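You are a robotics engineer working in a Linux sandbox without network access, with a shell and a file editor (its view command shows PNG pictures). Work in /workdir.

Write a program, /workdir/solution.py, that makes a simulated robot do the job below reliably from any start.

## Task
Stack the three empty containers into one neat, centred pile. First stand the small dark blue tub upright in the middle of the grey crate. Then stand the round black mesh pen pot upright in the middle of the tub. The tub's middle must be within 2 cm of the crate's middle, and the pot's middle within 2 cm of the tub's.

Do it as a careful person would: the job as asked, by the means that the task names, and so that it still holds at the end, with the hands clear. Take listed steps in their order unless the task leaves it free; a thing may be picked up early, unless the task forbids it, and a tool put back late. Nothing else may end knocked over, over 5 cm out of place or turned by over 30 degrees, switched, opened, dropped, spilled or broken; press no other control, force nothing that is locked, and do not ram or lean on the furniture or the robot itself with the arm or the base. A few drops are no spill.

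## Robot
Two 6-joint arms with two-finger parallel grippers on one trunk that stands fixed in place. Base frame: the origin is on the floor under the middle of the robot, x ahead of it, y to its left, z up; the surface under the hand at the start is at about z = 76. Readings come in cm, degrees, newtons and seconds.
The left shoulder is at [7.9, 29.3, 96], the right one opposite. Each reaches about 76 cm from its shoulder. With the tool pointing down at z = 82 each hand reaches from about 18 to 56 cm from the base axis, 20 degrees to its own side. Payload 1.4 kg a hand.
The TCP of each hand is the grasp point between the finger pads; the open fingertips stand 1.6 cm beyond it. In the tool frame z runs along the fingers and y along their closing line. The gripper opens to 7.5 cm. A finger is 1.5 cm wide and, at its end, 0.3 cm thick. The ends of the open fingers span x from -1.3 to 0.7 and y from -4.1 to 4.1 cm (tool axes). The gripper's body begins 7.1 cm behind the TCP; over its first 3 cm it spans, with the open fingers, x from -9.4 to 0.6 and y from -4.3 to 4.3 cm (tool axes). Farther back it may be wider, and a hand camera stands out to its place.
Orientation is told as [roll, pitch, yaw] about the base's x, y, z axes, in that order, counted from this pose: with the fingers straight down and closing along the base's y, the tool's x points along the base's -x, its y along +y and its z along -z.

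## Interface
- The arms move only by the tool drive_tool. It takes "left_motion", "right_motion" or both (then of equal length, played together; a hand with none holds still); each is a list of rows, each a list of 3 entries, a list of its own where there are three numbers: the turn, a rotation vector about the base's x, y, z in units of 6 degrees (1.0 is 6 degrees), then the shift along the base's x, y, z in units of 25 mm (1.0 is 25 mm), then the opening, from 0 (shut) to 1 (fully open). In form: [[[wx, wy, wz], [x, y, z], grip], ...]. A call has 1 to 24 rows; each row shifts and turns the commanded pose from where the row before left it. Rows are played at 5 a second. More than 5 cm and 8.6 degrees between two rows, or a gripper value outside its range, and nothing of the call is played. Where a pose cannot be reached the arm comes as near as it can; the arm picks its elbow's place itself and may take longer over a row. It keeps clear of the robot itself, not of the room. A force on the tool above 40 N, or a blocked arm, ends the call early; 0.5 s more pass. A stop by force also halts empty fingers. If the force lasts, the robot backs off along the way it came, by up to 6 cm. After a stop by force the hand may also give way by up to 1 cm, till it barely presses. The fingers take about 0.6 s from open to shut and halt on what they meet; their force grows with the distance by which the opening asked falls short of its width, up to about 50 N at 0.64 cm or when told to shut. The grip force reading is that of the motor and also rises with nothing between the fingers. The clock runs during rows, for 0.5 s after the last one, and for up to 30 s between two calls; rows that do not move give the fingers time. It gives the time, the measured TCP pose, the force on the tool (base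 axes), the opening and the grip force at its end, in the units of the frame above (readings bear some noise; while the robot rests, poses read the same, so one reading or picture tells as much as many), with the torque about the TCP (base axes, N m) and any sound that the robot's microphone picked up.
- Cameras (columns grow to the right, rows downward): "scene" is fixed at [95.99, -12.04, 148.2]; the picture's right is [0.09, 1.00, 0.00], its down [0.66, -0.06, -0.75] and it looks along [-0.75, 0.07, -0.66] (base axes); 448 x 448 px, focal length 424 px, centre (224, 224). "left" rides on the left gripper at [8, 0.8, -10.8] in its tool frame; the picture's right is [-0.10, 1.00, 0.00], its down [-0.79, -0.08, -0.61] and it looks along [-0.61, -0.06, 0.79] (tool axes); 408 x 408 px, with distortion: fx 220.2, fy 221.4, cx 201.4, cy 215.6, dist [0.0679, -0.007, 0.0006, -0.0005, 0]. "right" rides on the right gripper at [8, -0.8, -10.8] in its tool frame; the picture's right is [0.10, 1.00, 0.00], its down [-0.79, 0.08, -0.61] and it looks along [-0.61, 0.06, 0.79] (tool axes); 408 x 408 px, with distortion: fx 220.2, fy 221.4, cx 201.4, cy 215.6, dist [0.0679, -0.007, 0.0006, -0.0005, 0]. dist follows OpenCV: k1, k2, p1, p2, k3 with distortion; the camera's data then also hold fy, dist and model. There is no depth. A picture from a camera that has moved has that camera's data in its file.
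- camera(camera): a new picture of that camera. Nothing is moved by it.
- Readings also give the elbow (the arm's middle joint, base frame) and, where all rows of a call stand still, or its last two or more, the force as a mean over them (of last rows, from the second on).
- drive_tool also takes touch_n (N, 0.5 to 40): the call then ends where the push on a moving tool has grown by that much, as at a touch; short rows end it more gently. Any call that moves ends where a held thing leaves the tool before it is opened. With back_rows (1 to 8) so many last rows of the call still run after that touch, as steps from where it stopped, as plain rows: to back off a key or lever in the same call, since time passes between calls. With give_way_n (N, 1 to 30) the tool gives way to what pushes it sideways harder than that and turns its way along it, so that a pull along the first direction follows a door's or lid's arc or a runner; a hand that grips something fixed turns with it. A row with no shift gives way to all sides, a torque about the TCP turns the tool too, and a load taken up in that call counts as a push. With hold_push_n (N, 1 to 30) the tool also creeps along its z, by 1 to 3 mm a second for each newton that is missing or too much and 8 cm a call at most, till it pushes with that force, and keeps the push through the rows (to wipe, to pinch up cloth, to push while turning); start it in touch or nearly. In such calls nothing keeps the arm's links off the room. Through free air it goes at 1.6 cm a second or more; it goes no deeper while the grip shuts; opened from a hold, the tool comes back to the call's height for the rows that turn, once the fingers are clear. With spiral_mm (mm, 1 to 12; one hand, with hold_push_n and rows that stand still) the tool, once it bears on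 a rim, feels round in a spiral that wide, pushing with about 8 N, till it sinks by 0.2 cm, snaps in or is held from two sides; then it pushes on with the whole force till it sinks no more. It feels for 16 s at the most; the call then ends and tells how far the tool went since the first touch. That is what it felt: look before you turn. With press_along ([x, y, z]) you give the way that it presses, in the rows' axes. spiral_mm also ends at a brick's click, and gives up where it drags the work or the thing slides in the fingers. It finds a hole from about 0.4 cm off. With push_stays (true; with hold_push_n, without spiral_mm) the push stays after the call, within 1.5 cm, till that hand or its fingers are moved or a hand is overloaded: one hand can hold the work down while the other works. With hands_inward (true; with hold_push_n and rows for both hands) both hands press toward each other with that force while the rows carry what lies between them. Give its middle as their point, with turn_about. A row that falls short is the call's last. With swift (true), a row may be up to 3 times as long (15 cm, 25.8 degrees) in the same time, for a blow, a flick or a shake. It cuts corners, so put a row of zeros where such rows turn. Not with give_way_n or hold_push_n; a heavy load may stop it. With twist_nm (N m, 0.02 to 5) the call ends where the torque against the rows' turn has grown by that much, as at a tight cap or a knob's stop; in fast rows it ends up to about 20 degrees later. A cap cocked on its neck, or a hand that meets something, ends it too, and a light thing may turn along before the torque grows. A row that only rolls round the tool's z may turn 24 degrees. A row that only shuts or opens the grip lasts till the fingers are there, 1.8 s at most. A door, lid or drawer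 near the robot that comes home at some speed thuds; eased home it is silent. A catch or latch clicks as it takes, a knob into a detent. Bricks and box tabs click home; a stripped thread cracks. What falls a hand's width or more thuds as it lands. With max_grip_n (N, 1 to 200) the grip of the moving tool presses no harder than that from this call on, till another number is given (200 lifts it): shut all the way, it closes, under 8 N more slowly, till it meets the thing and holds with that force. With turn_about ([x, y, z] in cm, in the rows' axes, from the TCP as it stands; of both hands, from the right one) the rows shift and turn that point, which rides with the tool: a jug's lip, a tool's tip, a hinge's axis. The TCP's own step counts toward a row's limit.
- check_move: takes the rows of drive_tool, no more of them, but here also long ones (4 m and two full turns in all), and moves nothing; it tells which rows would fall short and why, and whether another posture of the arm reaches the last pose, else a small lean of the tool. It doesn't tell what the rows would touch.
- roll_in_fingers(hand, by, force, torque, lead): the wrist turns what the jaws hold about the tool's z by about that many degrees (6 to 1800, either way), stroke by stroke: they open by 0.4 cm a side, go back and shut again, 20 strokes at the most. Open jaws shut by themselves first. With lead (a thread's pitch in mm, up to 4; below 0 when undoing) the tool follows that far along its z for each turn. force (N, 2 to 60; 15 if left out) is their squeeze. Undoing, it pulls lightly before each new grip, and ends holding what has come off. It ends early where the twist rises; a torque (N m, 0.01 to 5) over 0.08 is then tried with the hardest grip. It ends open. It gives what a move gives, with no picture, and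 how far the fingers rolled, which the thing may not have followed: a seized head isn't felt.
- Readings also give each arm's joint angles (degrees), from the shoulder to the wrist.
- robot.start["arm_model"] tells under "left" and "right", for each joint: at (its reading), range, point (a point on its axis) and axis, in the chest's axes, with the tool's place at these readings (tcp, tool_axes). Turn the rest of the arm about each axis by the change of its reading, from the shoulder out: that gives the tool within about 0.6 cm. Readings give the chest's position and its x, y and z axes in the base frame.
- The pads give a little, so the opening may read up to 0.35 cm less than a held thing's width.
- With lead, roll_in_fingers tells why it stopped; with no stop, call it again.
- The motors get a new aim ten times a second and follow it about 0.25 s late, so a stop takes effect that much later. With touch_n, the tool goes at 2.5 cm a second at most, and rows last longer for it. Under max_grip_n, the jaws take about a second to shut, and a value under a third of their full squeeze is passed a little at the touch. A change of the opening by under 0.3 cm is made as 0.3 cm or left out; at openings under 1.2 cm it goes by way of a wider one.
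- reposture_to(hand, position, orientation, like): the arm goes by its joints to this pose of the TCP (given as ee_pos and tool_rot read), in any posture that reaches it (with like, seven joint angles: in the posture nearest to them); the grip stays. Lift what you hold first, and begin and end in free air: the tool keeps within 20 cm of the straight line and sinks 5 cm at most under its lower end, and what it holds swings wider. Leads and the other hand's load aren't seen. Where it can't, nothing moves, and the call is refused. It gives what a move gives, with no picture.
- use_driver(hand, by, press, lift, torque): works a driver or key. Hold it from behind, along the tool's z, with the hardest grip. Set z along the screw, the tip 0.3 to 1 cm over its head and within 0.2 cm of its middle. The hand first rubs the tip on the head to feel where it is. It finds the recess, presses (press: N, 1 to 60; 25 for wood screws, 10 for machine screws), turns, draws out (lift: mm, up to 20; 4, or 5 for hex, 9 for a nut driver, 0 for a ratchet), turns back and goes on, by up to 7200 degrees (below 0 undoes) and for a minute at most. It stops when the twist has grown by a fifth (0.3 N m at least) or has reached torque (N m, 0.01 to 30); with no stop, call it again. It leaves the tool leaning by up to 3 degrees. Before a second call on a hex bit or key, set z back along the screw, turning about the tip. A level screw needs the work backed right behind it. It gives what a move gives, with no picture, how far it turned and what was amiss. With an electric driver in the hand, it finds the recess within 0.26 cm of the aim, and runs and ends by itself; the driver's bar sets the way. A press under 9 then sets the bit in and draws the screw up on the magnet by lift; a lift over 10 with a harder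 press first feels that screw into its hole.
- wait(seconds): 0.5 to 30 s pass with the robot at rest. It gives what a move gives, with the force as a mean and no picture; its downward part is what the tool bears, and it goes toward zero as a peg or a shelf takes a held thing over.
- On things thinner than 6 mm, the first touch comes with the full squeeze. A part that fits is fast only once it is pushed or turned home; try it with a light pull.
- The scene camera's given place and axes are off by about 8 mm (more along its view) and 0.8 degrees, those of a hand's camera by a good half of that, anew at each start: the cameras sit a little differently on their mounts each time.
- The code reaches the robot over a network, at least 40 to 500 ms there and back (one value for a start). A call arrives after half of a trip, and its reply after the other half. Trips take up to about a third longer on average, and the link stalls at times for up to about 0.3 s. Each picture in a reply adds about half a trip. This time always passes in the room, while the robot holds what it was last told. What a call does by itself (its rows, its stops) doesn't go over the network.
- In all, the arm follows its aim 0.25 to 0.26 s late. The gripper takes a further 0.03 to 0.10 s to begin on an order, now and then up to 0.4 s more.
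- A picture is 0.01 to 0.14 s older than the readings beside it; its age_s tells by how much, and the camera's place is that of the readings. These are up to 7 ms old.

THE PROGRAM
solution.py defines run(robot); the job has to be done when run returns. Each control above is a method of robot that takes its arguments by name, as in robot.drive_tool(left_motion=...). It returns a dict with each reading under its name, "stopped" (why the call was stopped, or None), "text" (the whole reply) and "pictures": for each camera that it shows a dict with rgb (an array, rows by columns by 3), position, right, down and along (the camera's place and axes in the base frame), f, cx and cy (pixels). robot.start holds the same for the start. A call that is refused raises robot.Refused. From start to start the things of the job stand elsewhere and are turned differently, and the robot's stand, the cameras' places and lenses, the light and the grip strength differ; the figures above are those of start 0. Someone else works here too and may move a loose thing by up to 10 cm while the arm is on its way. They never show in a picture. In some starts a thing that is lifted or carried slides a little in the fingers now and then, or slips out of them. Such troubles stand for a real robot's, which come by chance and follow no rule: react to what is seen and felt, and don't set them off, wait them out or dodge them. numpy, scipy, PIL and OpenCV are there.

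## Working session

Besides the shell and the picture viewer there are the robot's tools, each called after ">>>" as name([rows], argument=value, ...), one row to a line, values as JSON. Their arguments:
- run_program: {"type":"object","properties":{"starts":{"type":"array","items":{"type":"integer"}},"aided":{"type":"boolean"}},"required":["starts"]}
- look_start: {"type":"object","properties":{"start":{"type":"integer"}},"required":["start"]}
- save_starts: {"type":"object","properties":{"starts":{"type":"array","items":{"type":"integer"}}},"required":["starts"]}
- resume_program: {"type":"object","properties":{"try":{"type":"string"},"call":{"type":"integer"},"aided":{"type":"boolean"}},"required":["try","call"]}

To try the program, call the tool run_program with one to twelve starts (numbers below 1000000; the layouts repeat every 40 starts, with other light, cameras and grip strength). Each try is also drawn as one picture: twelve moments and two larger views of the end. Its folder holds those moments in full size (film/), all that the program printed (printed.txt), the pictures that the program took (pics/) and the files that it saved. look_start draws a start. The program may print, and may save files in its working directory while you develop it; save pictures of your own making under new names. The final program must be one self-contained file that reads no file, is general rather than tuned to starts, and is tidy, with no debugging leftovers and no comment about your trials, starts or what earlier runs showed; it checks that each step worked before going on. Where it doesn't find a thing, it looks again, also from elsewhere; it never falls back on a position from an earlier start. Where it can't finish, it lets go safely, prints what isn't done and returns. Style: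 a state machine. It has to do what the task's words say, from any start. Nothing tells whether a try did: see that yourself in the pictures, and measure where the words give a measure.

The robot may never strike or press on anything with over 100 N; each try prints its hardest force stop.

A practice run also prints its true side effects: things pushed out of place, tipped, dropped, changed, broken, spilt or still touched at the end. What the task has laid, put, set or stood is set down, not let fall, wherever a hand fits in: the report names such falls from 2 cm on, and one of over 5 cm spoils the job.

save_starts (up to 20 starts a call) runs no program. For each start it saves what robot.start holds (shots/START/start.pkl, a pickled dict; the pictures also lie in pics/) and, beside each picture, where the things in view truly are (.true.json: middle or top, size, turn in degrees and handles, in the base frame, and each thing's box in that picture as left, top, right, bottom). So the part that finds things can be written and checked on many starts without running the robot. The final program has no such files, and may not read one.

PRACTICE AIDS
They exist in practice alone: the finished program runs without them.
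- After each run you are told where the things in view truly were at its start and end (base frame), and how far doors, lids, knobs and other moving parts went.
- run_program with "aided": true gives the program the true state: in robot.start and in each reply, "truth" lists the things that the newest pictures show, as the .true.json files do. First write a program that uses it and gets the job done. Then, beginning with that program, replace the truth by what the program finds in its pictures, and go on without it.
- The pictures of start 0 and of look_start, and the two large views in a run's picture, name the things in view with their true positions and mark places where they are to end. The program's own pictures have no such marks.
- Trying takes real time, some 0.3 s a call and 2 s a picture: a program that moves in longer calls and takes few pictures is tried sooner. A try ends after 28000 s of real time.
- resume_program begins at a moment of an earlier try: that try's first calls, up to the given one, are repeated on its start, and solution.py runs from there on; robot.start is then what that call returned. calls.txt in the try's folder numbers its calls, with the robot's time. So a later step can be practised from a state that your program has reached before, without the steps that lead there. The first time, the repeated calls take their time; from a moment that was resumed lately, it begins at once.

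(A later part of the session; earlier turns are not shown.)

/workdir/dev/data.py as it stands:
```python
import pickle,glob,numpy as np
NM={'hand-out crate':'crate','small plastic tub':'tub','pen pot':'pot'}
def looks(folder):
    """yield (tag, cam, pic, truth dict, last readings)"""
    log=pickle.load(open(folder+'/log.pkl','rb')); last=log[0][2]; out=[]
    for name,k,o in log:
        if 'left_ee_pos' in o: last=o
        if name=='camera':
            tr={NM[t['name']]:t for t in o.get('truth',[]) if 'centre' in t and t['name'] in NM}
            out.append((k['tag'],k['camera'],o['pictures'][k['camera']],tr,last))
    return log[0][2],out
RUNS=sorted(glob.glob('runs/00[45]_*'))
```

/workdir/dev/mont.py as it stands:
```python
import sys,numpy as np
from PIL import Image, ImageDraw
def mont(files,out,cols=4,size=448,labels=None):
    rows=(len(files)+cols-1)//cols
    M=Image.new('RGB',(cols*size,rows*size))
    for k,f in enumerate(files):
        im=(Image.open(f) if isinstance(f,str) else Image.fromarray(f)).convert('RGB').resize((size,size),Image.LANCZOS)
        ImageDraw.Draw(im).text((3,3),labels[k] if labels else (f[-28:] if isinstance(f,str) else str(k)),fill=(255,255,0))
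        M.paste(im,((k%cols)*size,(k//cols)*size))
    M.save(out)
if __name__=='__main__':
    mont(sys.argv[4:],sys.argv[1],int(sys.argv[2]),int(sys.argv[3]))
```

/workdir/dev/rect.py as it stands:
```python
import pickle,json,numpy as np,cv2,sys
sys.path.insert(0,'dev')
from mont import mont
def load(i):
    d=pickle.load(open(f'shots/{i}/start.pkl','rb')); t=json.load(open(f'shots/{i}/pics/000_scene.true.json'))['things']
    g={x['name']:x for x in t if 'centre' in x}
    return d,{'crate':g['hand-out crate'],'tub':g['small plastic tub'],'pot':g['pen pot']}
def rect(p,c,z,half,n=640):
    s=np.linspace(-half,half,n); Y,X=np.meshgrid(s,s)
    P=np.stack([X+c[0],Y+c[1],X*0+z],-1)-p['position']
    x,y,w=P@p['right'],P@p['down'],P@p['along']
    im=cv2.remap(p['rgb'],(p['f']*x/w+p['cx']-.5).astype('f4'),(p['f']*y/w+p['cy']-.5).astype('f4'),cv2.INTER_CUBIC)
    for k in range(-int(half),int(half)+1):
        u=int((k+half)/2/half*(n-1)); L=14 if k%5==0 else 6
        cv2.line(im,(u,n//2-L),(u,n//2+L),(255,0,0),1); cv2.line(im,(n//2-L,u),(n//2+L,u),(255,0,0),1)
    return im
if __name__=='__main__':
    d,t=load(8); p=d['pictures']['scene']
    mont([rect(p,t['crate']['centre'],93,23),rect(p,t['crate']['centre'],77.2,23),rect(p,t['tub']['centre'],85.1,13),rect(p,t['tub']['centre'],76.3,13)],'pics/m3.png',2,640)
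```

```bash
cd /workdir; for s in 14 24 30; do echo "#### $s"; grep -E '==|plan |path|^[a-z_]+:' runs/009_start$s/dbg.txt | cut -c1-170; done
```

```text
#### 14
 == survey t0 cpu0
   path n9 margin 2.94 to [28.0, 32.1, 107.0, 0.0, -18.0, 0.0] 0.0s
   path n12 margin 0.31 to [28.0, -32.1, 107.0, 0.0, -18.0, 0.0] 0.0s
 == decide t6.6 cpu20
   plan left tub->crate margin 1.48 [58.6, 29.9, 83.9, -6.7, -39.8, 4.4] [61.4, -1.2, 85.1, -6.7, -39.8, 4.2]
 == approach t6.6 cpu20
   path n16 margin 2.95 to [58.6, 29.9, 90.4, -6.7, -39.8, 4.4] 0.0s
 == grasp t39.9 cpu25
 == lift t51.4 cpu27
 == carry t53.0 cpu28
   path n35 margin 1.38 to [61.3, -1.1, 87.9, -6.3, -39.3, 3.7] 0.6s
   path n9 margin 1.39 to [61.2, -1.1, 87.9, -6.4, -38.9, 3.2] 0.0s
 == align t70.2 cpu33
 == set_down t73.8 cpu34
 == inspect t82.2 cpu34
   path n14 margin 0.70 to [38.2, 6.6, 106.0, 0.0, -18.0, -36.0] 0.0s
 == decide t87.8 cpu39
   plan right tub->crate margin 2.78 [62.3, -13.6, 85.1, 6.3, -34.8, -4.3] [63.3, -13.4, 85.1, 6.3, -34.8, -3.9]
 == approach t87.8 cpu39
   path n13 margin 2.83 to [28.0, 32.1, 107.0, 0.0, -18.0, 0.0] 0.0s
   path n19 margin 2.59 to [62.3, -13.6, 91.6, 6.3, -34.8, -4.3] 0.0s
 == decide t103.9 cpu41
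   plan right tub->crate margin 1.63 [60.9, -7.3, 85.1, 6.3, -34.8, -4.5] [61.3, -13.4, 85.1, 6.3, -34.8, -4.0]
 == approach t103.9 cpu41
   path n4 margin 1.92 to [60.9, -7.3, 91.6, 6.3, -34.8, -4.5] 0.0s
 == grasp t123.0 cpu49
 == lift t138.3 cpu52
 == carry t139.9 cpu54
   path n4 margin 1.05 to [61.1, -13.4, 88.3, 6.8, -34.7, -3.9] 0.0s
 == align t144.1 cpu55
 == set_down t147.7 cpu56
 == inspect t157.4 cpu56
   path n13 margin 2.08 to [40.7, -14.6, 106.0, 0.0, -18.0, 23.9] 0.0s
 == decide t162.6 cpu61
   plan right pot->tub margin 2.96 [45.0, -36.3, 85.1, 0.0, -30.0, 75.0] [53.8, -6.2, 86.6, 0.0, -30.0, 75.1]
 == approach t162.6 cpu62
   path n16 margin 3.10 to [45.0, -36.3, 91.6, 0.0, -30.0, 75.0] 0.1s
 == grasp t180.2 cpu66
 == lift t190.7 cpu68
 == carry t192.3 cpu70
   path n34 margin 1.71 to [54.0, -6.5, 89.5, 1.2, -29.4, 74.2] 0.6s
   path n5 margin 1.49 to [53.7, -6.4, 89.5, 0.6, -29.4, 74.5] 0.0s
 == align t209.6 cpu75
 == set_down t214.4 cpu76
 == inspect t224.5 cpu76
   path n11 margin 2.44 to [43.2, -13.5, 106.0, -0.0, -18.0, 24.0] 0.0s
 == decide t229.3 cpu82
 == finish t229.3 cpu82
   path n11 margin 2.52 to [28.0, -32.1, 107.0, 0.0, -18.0, 0.0] 0.0s
#### 24
 == survey t0 cpu0
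   path n12 margin 0.34 to [28.0, 32.1, 107.0, 0.0, -18.0, 0.0] 0.0s
   path n12 margin 2.85 to [28.0, -32.1, 107.0, 0.0, -18.0, 0.0] 0.0s
 == decide t6.4 cpu18
   plan left tub->None margin 3.00 [54.6, 30.0, 83.9, -5.5, -19.9, 1.9] [54.6, 33.0, 83.9, -5.5, -19.9, 1.9]
 == approach t6.4 cpu19
   path n14 margin 3.00 to [54.6, 30.0, 90.4, -5.5, -19.9, 1.9] 0.0s
 == grasp t34.6 cpu22
 == lift t43.2 cpu24
 == carry t44.6 cpu25
   path n3 margin 2.51 to [54.5, 33.0, 86.5, -5.2, -19.3, 1.3] 0.0s
 == align t47.2 cpu26
 == set_down t51.0 cpu27
 == inspect t57.9 cpu27
 == decide t57.9 cpu29
   plan left tub->crate margin 2.23 [55.1, 20.5, 83.9, 7.3, -44.8, -5.0] [51.2, -7.0, 85.1, 7.3, -44.8, -95.6]
 == approach t57.9 cpu29
   path n8 margin 3.55 to [55.1, 20.5, 90.4, 7.3, -44.8, -5.0] 0.0s
 == grasp t68.2 cpu33
 == lift t78.8 cpu35
 == carry t80.2 cpu36
   path n35 margin 2.31 to [51.1, -7.0, 88.1, 7.5, -45.1, -96.5] 0.6s
   path n16 margin 2.04 to [51.2, -6.8, 87.8, 8.6, -46.0, -97.0] 0.3s
 == align t96.9 cpu44
 == set_down t101.5 cpu45
 == inspect t109.7 cpu45
   path n16 margin 2.57 to [39.2, 6.0, 106.0, -0.0, -18.0, -35.9] 0.1s
 == decide t115.3 cpu51
   plan right pot->tub margin 2.10 [51.2, -39.8, 85.1, 0.0, -35.0, 45.0] [60.4, -10.2, 86.6, 0.0, -35.0, 45.2]
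 == approach t115.3 cpu52
   path n13 margin 2.99 to [28.0, 32.1, 107.0, 0.0, -18.0, 0.0] 0.0s
   path n14 margin 3.01 to [51.2, -39.8, 91.6, 0.0, -35.0, 45.0] 0.0s
 == grasp t135.3 cpu55
 == lift t143.8 cpu57
 == carry t145.2 cpu59
   path n34 margin 1.71 to [60.4, -10.3, 89.4, -0.3, -35.6, 45.2] 0.7s
   path n5 margin 1.71 to [60.3, -10.1, 89.3, -0.2, -35.8, 44.5] 0.0s
 == align t160.9 cpu65
 == set_down t165.5 cpu67
 == inspect t172.8 cpu67
   path n13 margin 1.44 to [38.9, -15.4, 106.0, 0.0, -18.0, 24.0] 0.0s
 == decide t177.6 cpu72
 == finish t177.6 cpu72
   path n10 margin 2.54 to [28.0, -32.1, 107.0, 0.0, -18.0, 0.0] 0.0s
#### 30
 == survey t0 cpu0
   path n10 margin 0.39 to [28.0, 32.1, 107.0, 0.0, -18.0, 0.0] 0.0s
   path n10 margin 2.94 to [28.0, -32.1, 107.0, 0.0, -18.0, 0.0] 0.0s
 == decide t5.9 cpu20
   plan left tub->crate margin 2.33 [39.5, 30.4, 83.9, -6.7, -39.8, 4.3] [48.5, -7.0, 85.1, -6.7, -39.8, -85.5]
 == approach t5.9 cpu20
   path n10 margin 2.89 to [39.5, 30.4, 90.4, -6.7, -39.8, 4.3] 0.0s
 == grasp t34.9 cpu25
 == lift t46.1 cpu27
 == carry t47.6 cpu29
   path n40 margin 2.29 to [48.6, -7.0, 87.9, -6.1, -40.4, -86.6] 0.7s
   path n14 margin 1.29 to [48.7, -7.2, 89.0, -6.7, -41.2, -86.4] 0.2s
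 == align t63.5 cpu34
 == set_down t70.2 cpu37
 == inspect t78.4 cpu37
   path n12 margin 1.99 to [33.7, 2.0, 106.0, -0.0, -18.0, -45.4] 0.0s
 == decide t83.2 cpu42
   plan left tub->crate margin 2.61 [36.4, -8.2, 85.1, 5.5, -19.9, -90.4] [36.4, -7.0, 85.1, 5.5, -19.9, -91.7]
 == approach t83.2 cpu42
   path n9 margin 3.00 to [36.4, -8.2, 91.6, 5.5, -19.9, -90.4] 0.0s
 == grasp t99.3 cpu46
 == lift t110.5 cpu49
 == carry t112.0 cpu50
   path n2 margin 2.95 to [36.4, -7.0, 88.0, 6.2, -20.6, -92.5] 0.0s
 == align t114.6 cpu51
 == set_down t117.3 cpu53
 == inspect t125.7 cpu53
   path n10 margin 2.42 to [33.7, 2.0, 106.0, 0.0, -18.0, -45.4] 0.0s
 == decide t130.1 cpu60
   plan right pot->tub margin 3.00 [35.8, -40.0, 85.1, 0.0, -20.0, 30.0] [44.6, -10.3, 86.6, 0.0, -20.0, 29.8]
 == approach t130.1 cpu60
   path n14 margin 2.46 to [28.0, 32.1, 107.0, 0.0, -18.0, 0.0] 0.0s
   path n9 margin 3.08 to [35.8, -40.0, 91.6, 0.0, -20.0, 30.0] 0.0s
 == decide t145.6 cpu63
   plan right pot->tub margin 3.00 [37.5, -36.2, 85.1, -0.0, -20.0, 15.0] [44.7, -10.2, 86.6, 0.0, -20.0, 30.0]
 == approach t145.6 cpu63
   path n4 margin 4.36 to [37.5, -36.2, 91.6, -0.0, -20.0, 15.0] 0.0s
 == grasp t154.2 cpu67
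 == lift t163.4 cpu68
 == carry t164.9 cpu70
   path n32 margin 1.03 to [44.1, -10.5, 89.5, -2.2, -17.3, 30.9] 0.6s
   path n5 margin 1.48 to [44.1, -10.5, 89.3, -2.7, -20.7, 30.5] 0.0s
 == align t181.2 cpu76
 == set_down t184.5 cpu78
 == inspect t193.0 cpu78
   path n8 margin 3.33 to [36.5, -10.6, 106.0, 0.0, -18.0, 32.5] 0.0s
 == decide t196.9 cpu83
 == finish t196.9 cpu83
   path n11 margin 2.51 to [28.0, -32.1, 107.0, 0.0, -18.0, 0.0] 0.0s
```

View /workdir/runs/009_start14/film.png

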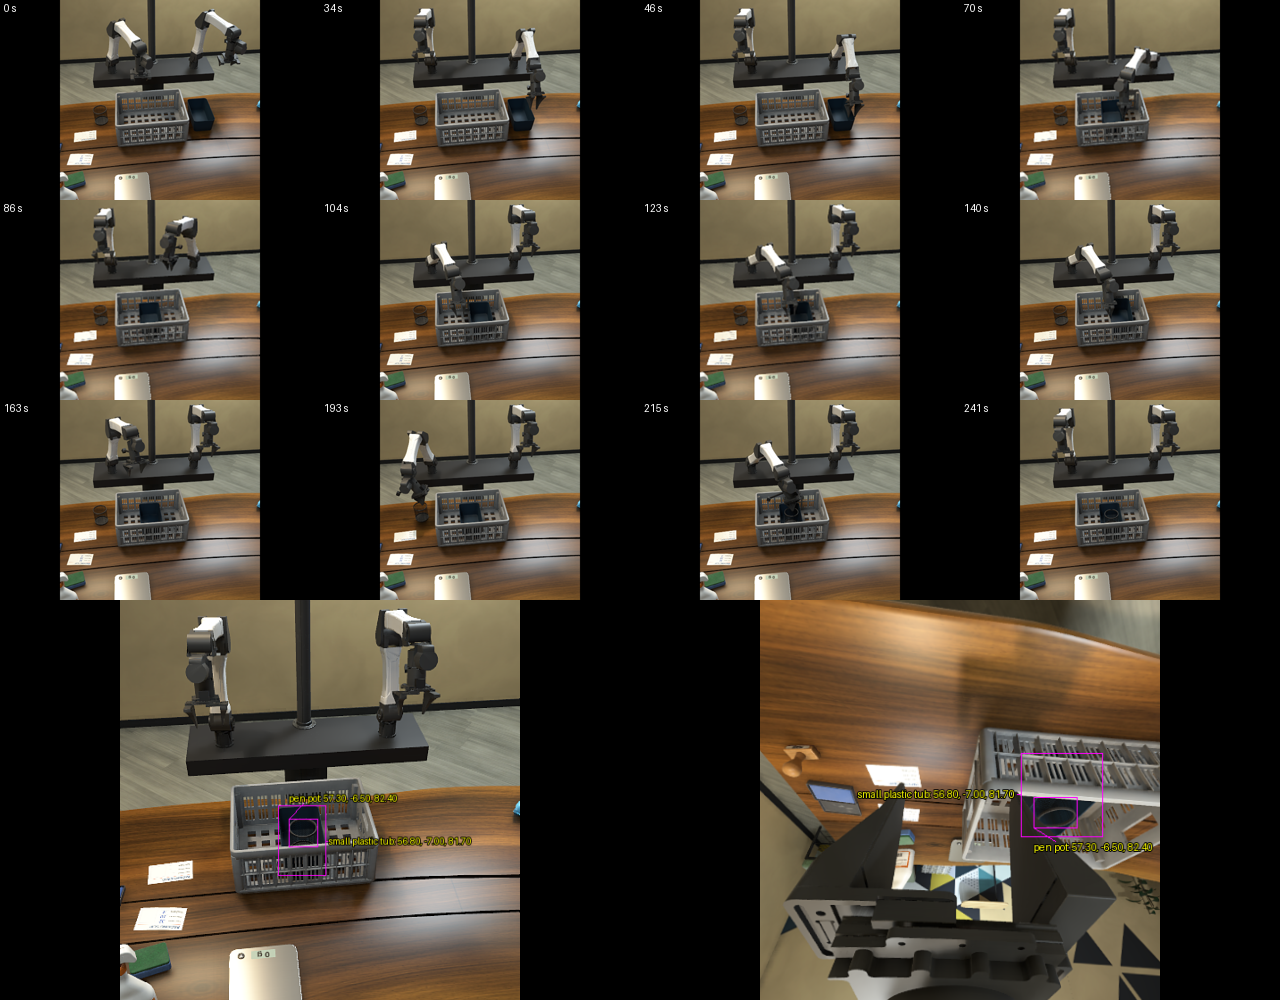

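```bash
cd /workdir; sed -n '/== carry t53/,/== grasp t123/p' runs/009_start14/dbg.txt | cut -c1-260; echo; echo ======; sed -n '/== lift t46/,/== decide t83/p' runs/009_start30/dbg.txt | cut -c1-260
```

```text
 == carry t53.0 cpu28
   path n35 margin 1.38 to [61.3, -1.1, 87.9, -6.3, -39.3, 3.7] 0.6s
    #24 l n23 [59.4, 11.5, 102.9] [-18.4, -40.0, 14.5] F[-11.8, 3.9, -6.4] w0.26 t61.2 
  look6 ['c'] miss[] c[57.3, -7.2, 84.5]e[0.3, -0.2, 0.0] t[55.8, 4.9, 99.7]e[0.7, -0.4, 0.3]tilt5/6 p[48.5, -37.2, 80.9]e[0.5, -0.2, 0.0] h[0.1, -0.0, -0.7][-2.6, 3.1, 2.8] sc0.79/372 st0.54/165 sp0.79/198 lc0.71/46 lt0.69/63 3.5s hold[-0.2, -0.0, -0.1, -0.2,
   path n9 margin 1.39 to [61.2, -1.1, 87.9, -6.4, -38.9, 3.2] 0.0s
    #27 l n18 [60.9, -0.7, 88.2] [-10.6, -41.0, 6.6] F[-12.2, 8.7, -3.3] w0.26 t70.2 
  look7 [] miss[] c[57.3, -7.2, 84.5]e[0.3, -0.2, 0.0] t[57.5, -6.2, 84.1]e[1.1, -0.2, 0.2]tilt0/1 p[48.5, -37.3, 80.9]e[0.5, -0.3, 0.0] h[0.6, 0.5, -1.0][-1.7, 2.3, 3.2] sc0.77/348 st0.90/57 sp0.79/198 lc0.85/49 lt0.72/63 1.1s hold[-0.3, 0.0, -0.0, 0.3, -0.3,
 == align t70.2 cpu33
    #30 l n2 [60.5, -1.6, 87.3] [-10.4, -41.0, 7.5] F[-12.7, 8.7, -1.9] w0.26 t73.8 
  look8 [] miss[] c[57.3, -7.2, 84.5]e[0.3, -0.2, 0.0] t[57.2, -7.1, 83.1]e[1.1, -0.2, 0.2]tilt1/1 p[48.5, -37.3, 80.9]e[0.5, -0.3, 0.0] h[0.7, 0.5, -1.0][-1.8, 2.3, 3.3] sc0.77/337 st0.92/53 sp0.79/198 lc0.83/61 lt0.71/62 1.1s hold[-0.2, 0.0, -0.1, 0.4, -0.2,
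 == set_down t73.8 cpu34
    #33 l n3 [60.6, -1.9, 86.1] [-11.4, -41.1, 8.0] F[11.9, -7.4, 3.1] w0.26 t77.3 
    #34 l n1 [60.6, -1.9, 86.0] [-11.5, -41.2, 8.1] F[6.4, -4.5, 2.6] w0.26 t78.3 
    #35 l n3 [60.7, -1.8, 85.5] [-11.3, -41.4, 8.2] F[4.4, -3.0, 0.6] w2.16 t80.0 
    #36 l n7 [61.0, -2.0, 93.3] [-13.1, -43.0, 9.5] F[-9.6, 7.5, -1.7] w2.16 t82.2 
 == inspect t82.2 cpu34
   path n14 margin 0.70 to [38.2, 6.6, 106.0, 0.0, -18.0, -36.0] 0.0s
    #37 l n14 [37.9, 6.2, 106.4] [-2.7, -19.7, -32.2] F[2.7, -2.3, 0.9] w2.16 t85.9 
    #38 l n3 [37.8, 6.2, 106.4] [-2.6, -19.5, -32.4] F[0.7, 0.0, -2.2] w7.46 t87.8 
  look9 ['c', 't'] miss[] c[57.4, -7.3, 84.5]e[0.4, -0.3, 0.0] t[56.4, -7.4, 81.8]e[0.2, -0.2, 0.0] p[48.5, -37.3, 80.9]e[0.5, -0.3, 0.0] h[0.6, 0.4, -0.7][-1.7, 2.7, 2.1] sc0.77/368 st0.83/95 sp0.80/198 lc0.57/339 lt0.66/119 lp0.65/69 4.9s 
 == decide t87.8 cpu39
   plan right tub->crate margin 2.78 [62.3, -13.6, 85.1, 6.3, -34.8, -4.3] [63.3, -13.4, 85.1, 6.3, -34.8, -3.9]
 == approach t87.8 cpu39
   path n13 margin 2.83 to [28.0, 32.1, 107.0, 0.0, -18.0, 0.0] 0.0s
    #41 l n13 [27.7, 31.6, 107.8] [-2.3, -21.0, 2.1] F[2.7, -1.1, 3.6] w7.46 t97.2 
    #42 r n3 [28.0, -32.1, 107.0] [-0.1, -17.8, -0.2] F[-0.4, -0.3, -1.0] w3.59 t99.3 
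   path n19 margin 2.59 to [62.3, -13.6, 91.6, 6.3, -34.8, -4.3] 0.0s
    #43 r n19 [62.2, -13.1, 91.4] [6.5, -35.2, -4.1] F[9.1, 2.7, 1.5] w3.59 t103.9 
  look10 ['t'] miss[] c[57.3, -7.2, 84.5]e[0.3, -0.2, 0.0] t[57.0, -1.1, 81.8]e[0.5, -0.2, 0.0] p[48.5, -37.3, 80.9]e[0.5, -0.3, 0.0] h[0.4, -0.4, -0.2][0.1, 0.5, 1.0] sc0.76/336 st0.68/92 sp0.80/198 rc0.72/105 rt0.73/69 1.9s 
 == decide t103.9 cpu41
   plan right tub->crate margin 1.63 [60.9, -7.3, 85.1, 6.3, -34.8, -4.5] [61.3, -13.4, 85.1, 6.3, -34.8, -4.0]
 == approach t103.9 cpu41
   path n4 margin 1.92 to [60.9, -7.3, 91.6, 6.3, -34.8, -4.5] 0.0s
    #46 r n4 [60.5, -6.9, 92.0] [6.5, -35.7, -3.7] F[-12.3, -5.9, -3.2] w3.59 t108.7 
  look11 ['t'] miss[] c[57.3, -7.2, 84.5]e[0.3, -0.2, 0.0] t[57.0, -1.2, 81.8]e[0.5, -0.3, 0.0] p[48.5, -37.3, 80.9]e[0.5, -0.3, 0.0] h[0.5, -0.4, -0.1][-0.2, 0.5, 0.9] sc0.76/347 st0.76/57 sp0.79/198 rc0.72/105 rt0.63/90 2.6s 
    #49 r n3 [60.6, -7.0, 90.1] [5.6, -35.4, -3.3] F[0.6, -0.2, 2.0] w3.59 t114.0 
    #50 r n1 [60.3, -7.1, 89.2] [5.3, -34.8, -3.1] F[0.0, 0.6, 0.7] w3.59 t115.0 
    #51 r n1 [60.4, -7.1, 89.2] [4.7, -35.1, -2.4] F[-6.6, -4.1, -1.8] w3.59 t116.1 
  look12 ['t'] miss[] c[57.3, -7.2, 84.5]e[0.3, -0.2, 0.0] t[57.0, -1.2, 81.8]e[0.5, -0.3, 0.0] p[48.6, -37.2, 80.9]e[0.6, -0.2, 0.0] h[0.4, -0.5, -0.1][-0.4, 0.1, 0.9] sc0.76/344 st0.73/51 sp0.80/198 rc0.83/70 rt0.64/91 2.6s 
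    #54 r n1 [60.7, -6.9, 90.5] [5.6, -35.8, -3.2] F[-6.5, -3.8, -1.9] w3.59 t120.8 
    #55 r n1 [60.7, -6.9, 90.4] [5.5, -35.7, -3.4] F[-1.7, -0.5, 0.0] w3.59 t121.9 
    #56 r n1 [60.4, -7.0, 89.6] [4.7, -34.5, -2.9] F[-8.0, -4.0, -1.3] w3.59 t123.0 
  look13 ['t'] miss[] c[57.4, -7.2, 84.5]e[0.4, -0.2, 0.0] t[57.1, -1.2, 81.8]e[0.6, -0.3, 0.0] p[48.6, -37.2, 80.9]e[0.6, -0.2, 0.0] h[0.4, -0.4, -0.1][-0.4, -0.1, 0.8] sc0.76/345 st0.72/53 sp0.80/198 rc0.83/69 rt0.63/91 2.6s 
 == grasp t123.0 cpu49

======
 == lift t46.1 cpu27
    #21 l n4 [38.5, 30.2, 86.6] [-7.5, -39.2, 6.6] F[0.4, 0.0, -3.8] w0.24 t47.6 
  look5 [] miss[] c[42.5, -6.9, 84.5]e[0.5, 0.1, 0.0] t[38.6, 24.1, 82.9]e[0.4, 0.1, -0.2]tilt2/2 p[33.8, -36.8, 80.9]e[0.8, 0.2, 0.0] h[0.3, 0.0, -0.6][0.2, 1.4, 2.4] sc0.81/471 st0.85/143 sp0.82/78 lc0.46/6 lt0.88/73 1.3s hold[-0.1, -0.0, -0.2, 0.0, 0.5, -0.
 == carry t47.6 cpu29
   path n40 margin 2.29 to [48.6, -7.0, 87.9, -6.1, -40.4, -86.6] 0.7s
    #24 l n24 [45.3, 7.8, 103.2] [-8.2, -36.3, -21.6] F[-6.7, 4.2, -5.6] w0.24 t55.6 
  look6 ['c'] miss[] c[42.5, -7.0, 84.5]e[0.5, -0.0, 0.0] t[42.5, 2.8, 98.8]e[0.4, -0.1, -0.1]tilt3/4 p[33.9, -36.8, 80.9]e[0.9, 0.2, 0.0] h[0.4, 0.3, -0.5][-0.7, 0.4, 1.7] sc0.73/377 st0.62/148 sp0.81/77 lc0.74/74 lt0.75/78 3.6s hold[0.5, -0.1, 0.3, -0.4, -0.
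   path n14 margin 1.29 to [48.7, -7.2, 89.0, -6.7, -41.2, -86.4] 0.2s
    #27 l n15 [48.1, -7.4, 89.4] [-7.8, -40.6, -84.4] F[-9.0, 5.9, -2.5] w0.21 t63.5 
  look7 [] miss[] c[42.5, -7.0, 84.5]e[0.5, 0.0, 0.0] t[42.6, -7.3, 83.8]e[0.7, 0.0, -0.1]tilt3/2 p[33.9, -36.8, 80.9]e[0.9, 0.2, 0.0] h[0.8, 0.2, -0.4][0.3, 1.3, 1.7] sc0.72/285 st0.67/137 sp0.81/77 lc0.92/56 lt0.58/85 0.9s hold[1.1, -0.1, 1.3, -1.1, -2.9, -0
 == align t63.5 cpu34
    #30 l n1 [48.3, -7.2, 89.3] [-9.1, -41.8, -83.5] F[-6.3, 3.3, -0.7] w0.21 t65.8 
    #31 l n1 [48.1, -7.2, 88.4] [-10.2, -41.4, -82.4] F[5.3, -2.8, -0.9] w0.21 t66.7 
    #32 l n1 [48.0, -7.2, 88.4] [-10.0, -41.5, -82.6] F[1.0, -0.6, -1.8] w0.21 t67.6 
  look8 [] miss[] c[42.5, -7.0, 84.5]e[0.5, 0.0, 0.0] t[42.5, -7.1, 82.9]e[0.7, 0.1, -0.1]tilt4/4 p[33.8, -36.7, 80.9]e[0.8, 0.3, 0.0] h[0.8, 0.2, -0.6][-0.0, 1.3, 1.8] sc0.72/284 st0.74/88 sp0.81/77 lc0.91/60 lt0.61/84 1.0s hold[1.2, -0.1, 1.1, -1.2, -2.8, -0
    #35 l n2 [48.0, -7.5, 89.6] [-10.3, -43.7, -82.6] F[0.3, 0.1, -1.9] w0.21 t70.2 
  look9 [] miss[] c[42.5, -7.0, 84.5]e[0.5, 0.0, 0.0] t[42.3, -7.7, 84.1]e[0.6, 0.0, -0.0]tilt6/6 p[33.9, -36.7, 80.9]e[0.9, 0.3, 0.0] h[0.8, 0.3, -0.5][0.2, 1.3, 1.6] sc0.72/295 st0.72/112 sp0.81/77 lc0.92/54 lt0.64/85 1.3s hold[1.1, -0.1, 1.3, -1.1, -3.0, -0
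 == set_down t70.2 cpu37
    #38 l n5 [48.0, -7.6, 88.2] [-9.6, -44.3, -82.8] F[8.0, -4.5, 1.3] w0.21 t73.6 
    #39 l n2 [48.1, -7.6, 88.1] [-9.4, -44.7, -82.6] F[8.0, -5.7, 3.7] w0.21 t74.7 
    #40 l n3 [48.0, -7.7, 88.1] [-9.4, -44.6, -82.6] F[-0.3, -0.9, -0.4] w2.2 t77.0 
    #41 l n4 [48.2, -7.8, 91.7] [-8.8, -45.6, -83.3] F[-7.1, 4.6, -1.4] w2.2 t78.4 
 == inspect t78.4 cpu37
   path n12 margin 1.99 to [33.7, 2.0, 106.0, -0.0, -18.0, -45.4] 0.0s
    #42 l n12 [33.0, 1.9, 106.0] [-0.3, -18.7, -43.9] F[1.5, -0.7, -1.7] w2.2 t81.5 
    #43 l n3 [33.1, 1.9, 106.0] [-0.4, -18.8, -43.8] F[2.8, -2.3, 0.5] w7.46 t83.2 
  look10 ['c', 't'] miss[] c[42.5, -6.9, 84.5]e[0.5, 0.1, 0.0] t[42.5, -8.1, 81.8]e[0.6, 0.1, 0.0] p[33.9, -36.7, 80.9]e[0.9, 0.3, 0.0] h[0.6, 0.5, -0.5][-0.5, 0.8, 1.9] sc0.73/324 st0.77/165 sp0.81/78 lc0.75/353 lt0.58/204 lp0.93/10 5.2s 
 == decide t83.2 cpu42
```

```bash
cd /workdir; ls -ld --time-style=full-iso runs/009*/film.png; du -sh runs; df -h . | tail -1; for s in 14 24 16 27 30 58; do echo "## $s"; grep -o 'hold\[.*' runs/009_start$s/dbg.txt | tr '\n' ' '; echo; done; cat dev/lib.py | head -60
```

```text
-rw-r--r-- 1 agent agent 1015199 1970-01-01 00:00:00.000000000 +0000 runs/009_start14/film.png
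-rw-r--r-- 1 agent agent 1213602 1970-01-01 00:00:00.000000000 +0000 runs/009_start16/film.png
-rw-r--r-- 1 agent agent 1073894 1970-01-01 00:00:00.000000000 +0000 runs/009_start24/film.png
-rw-r--r-- 1 agent agent 1223468 1970-01-01 00:00:00.000000000 +0000 runs/009_start27/film.png
-rw-r--r-- 1 agent agent 1171718 1970-01-01 00:00:00.000000000 +0000 runs/009_start30/film.png
-rw-r--r-- 1 agent agent 1260493 1970-01-01 00:00:00.000000000 +0000 runs/009_start58/film.png
671M	runs
/dev/vda        252G  2.6G   79G   4% /
## 14
hold[-0.3, -0.0, -0.1, 0.3, -0.5, -0.2] hold[-0.2, -0.0, -0.1, -0.2, -0.9, -0.4] hold[-0.3, 0.0, -0.0, 0.3, -0.3, -0.4] hold[-0.2, 0.0, -0.1, 0.4, -0.2, -0.3] hold[-0.1, 0.0, 0.3, 0.6, -0.1, 0.0] hold[-0.2, 0.0, 0.3, 0.7, -0.0, -0.1] hold[-0.2, 0.0, 0.3, 0.7, 0.1, -0.1] hold[-0.4, 0.2, 0.1, 0.8, -0.6, -0.8] hold[-0.3, 0.1, -0.0, 0.3, -0.6, -0.5] hold[-0.2, 0.1, -0.1, 0.1, -1.4, -0.4] hold[-0.3, 0.0, 0.1, -0.2, -1.3, -0.4] 
## 24
hold[-0.2, 0.0, -0.3, 0.1, -0.6, -0.5] hold[-0.1, 0.0, -0.4, 0.1, -0.7, -0.6] hold[-0.0, 0.0, -0.4, 0.1, -0.8, -0.8] hold[-0.1, 0.1, 0.0, -0.4, 0.4, -0.7] hold[-0.4, -0.0, 0.1, 0.3, 1.3, -0.8] hold[-0.1, -0.0, 0.1, -0.0, 0.4, -0.3] hold[-0.1, -0.0, 0.1, -0.2, 0.4, -0.1] hold[-0.3, -0.1, -0.0, -0.1, 0.6, 0.2] hold[-0.2, -0.2, -0.2, -0.1, 0.8, 0.1] hold[-0.2, -0.1, -0.2, 0.4, -0.3, -0.4] hold[-0.2, -0.1, -0.1, 0.6, -0.2, -0.5] 
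## 16
hold[0.3, 0.0, -0.5, -0.4, -0.6, -0.0] hold[0.5, -0.0, -0.3, -0.5, -1.2, 0.2] hold[0.4, 0.2, -0.3, 0.2, -0.9, 0.9] hold[0.7, 0.2, 0.2, 0.8, -1.5, 0.1] hold[-0.6, -0.1, 0.0, -0.7, -1.4, 0.3] hold[-0.8, -0.1, 0.1, -0.4, 0.6, 0.3] hold[-0.8, -0.1, 0.2, -1.2, -1.2, 0.3] hold[-0.8, -0.1, 0.3, -1.5, -1.1, 0.3] 
## 27
hold[0.1, -0.1, -0.0, -0.6, -0.4, -0.6] hold[0.2, -0.1, -0.1, -0.7, -0.1, -0.6] hold[0.6, 0.0, -0.5, -0.3, 1.1, -1.1] hold[0.3, 0.0, -0.2, -0.5, 0.5, -1.0] hold[0.3, -0.0, -0.1, -0.6, 0.3, -0.8] hold[-0.5, 0.0, 0.3, -1.4, -0.8, 0.9] hold[-0.3, -0.1, 0.1, -1.8, -0.1, 1.1] hold[-0.4, -0.0, 0.3, -2.4, -1.9, 1.3] hold[-0.4, -0.0, 0.4, -2.2, -1.8, 1.2] 
## 30
hold[-0.1, -0.0, -0.2, 0.0, 0.5, -0.7] hold[0.5, -0.1, 0.3, -0.4, -0.7, -0.7] hold[1.1, -0.1, 1.3, -1.1, -2.9, -0.0] hold[1.2, -0.1, 1.1, -1.2, -2.8, -0.0] hold[1.1, -0.1, 1.3, -1.1, -3.0, -0.1] hold[0.0, -0.1, -0.1, 0.5, 0.7, -0.6] hold[0.0, -0.1, -0.2, 0.8, 0.6, -0.8] hold[0.1, -0.1, 0.0, -0.3, 0.6, -0.4] hold[-0.6, -0.0, 0.1, -1.9, -2.7, 0.9] hold[-0.6, -0.1, -0.1, -2.3, 0.8, 1.0] hold[-0.4, -0.2, -0.1, -3.2, -0.5, 1.2] hold[-0.4, -0.3, -0.1, -3.7, -0.6, 1.3] 
## 58
hold[0.2, -0.1, -0.2, -0.8, -0.7, 0.3] hold[0.3, -0.1, -0.4, -0.6, 0.0, 0.4] hold[0.3, 0.0, -0.4, -0.3, 0.1, 0.4] hold[0.3, 0.0, -0.3, -0.1, 0.2, 0.4] hold[-0.8, -0.1, 0.3, -0.5, -0.7, 0.3] hold[-0.7, -0.1, 0.3, 0.3, -0.5, 0.2] hold[-0.7, -0.2, 0.4, -0.6, -2.1, 0.2] hold[-0.6, -0.2, 0.4, -0.7, -2.0, 0.2] hold[-0.6, -0.3, 0.3, -0.9, -2.1, 0.2] 
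import sys,os,time,pickle,glob; sys.path.insert(0,'dev')
exec(''.join(open(f).read() for f in sorted(glob.glob('src/*.py'))))
from mont import mont
from rect import load
from data import looks,RUNS
np.set_printoptions(precision=2,suppress=True,floatmode='fixed',linewidth=200)
cv2.setNumThreads(1)
TH={'crate':CRATE,'tub':TUB,'pot':POT}
def tpose(th,t): return standing(*t['centre'][:2],t['centre'][2]-th.height/2,t['yaw'])
IDS=[i for i in range(200) if os.path.exists(f'shots/{i}/start.pkl')]
def draw(rgb,pic,fit,k=2,gamma=.6):
    im=cv2.resize((255*(rgb/255.)**gamma).astype('u1'),None,fx=k,fy=k,interpolation=cv2.INTER_CUBIC)
    cs,_=cv2.findContours(cv2.resize(pic.covered,None,fx=k,fy=k),cv2.RETR_LIST,cv2.CHAIN_APPROX_SIMPLE); cv2.drawContours(im,cs,-1,(255,0,255),1)
    for (p,sh),rows in fit.rows.items():
        if p is not pic or not len(rows): continue
        uv=pic.pixels(fit.poses[pic.camera],moved(fit.poses[sh],rows[:,:3]))
        for a,b in zip(uv,fit.support[pic,sh]): cv2.circle(im,tuple((np.clip((a+.5)*k*4-2,-9999,9999)).astype(int).tolist()),int(2.5*k),(0,255,0) if b>.5 else (255,255,0) if b>.25 else (255,0,0),-1,cv2.LINE_AA,2)
    return im
def sup(fit): return ' '.join(f'{c.camera[0]}:{getattr(s,"name","f")[0]} {v.mean():.2f}/{len(v)}' for (c,s),v in fit.support.items())
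```

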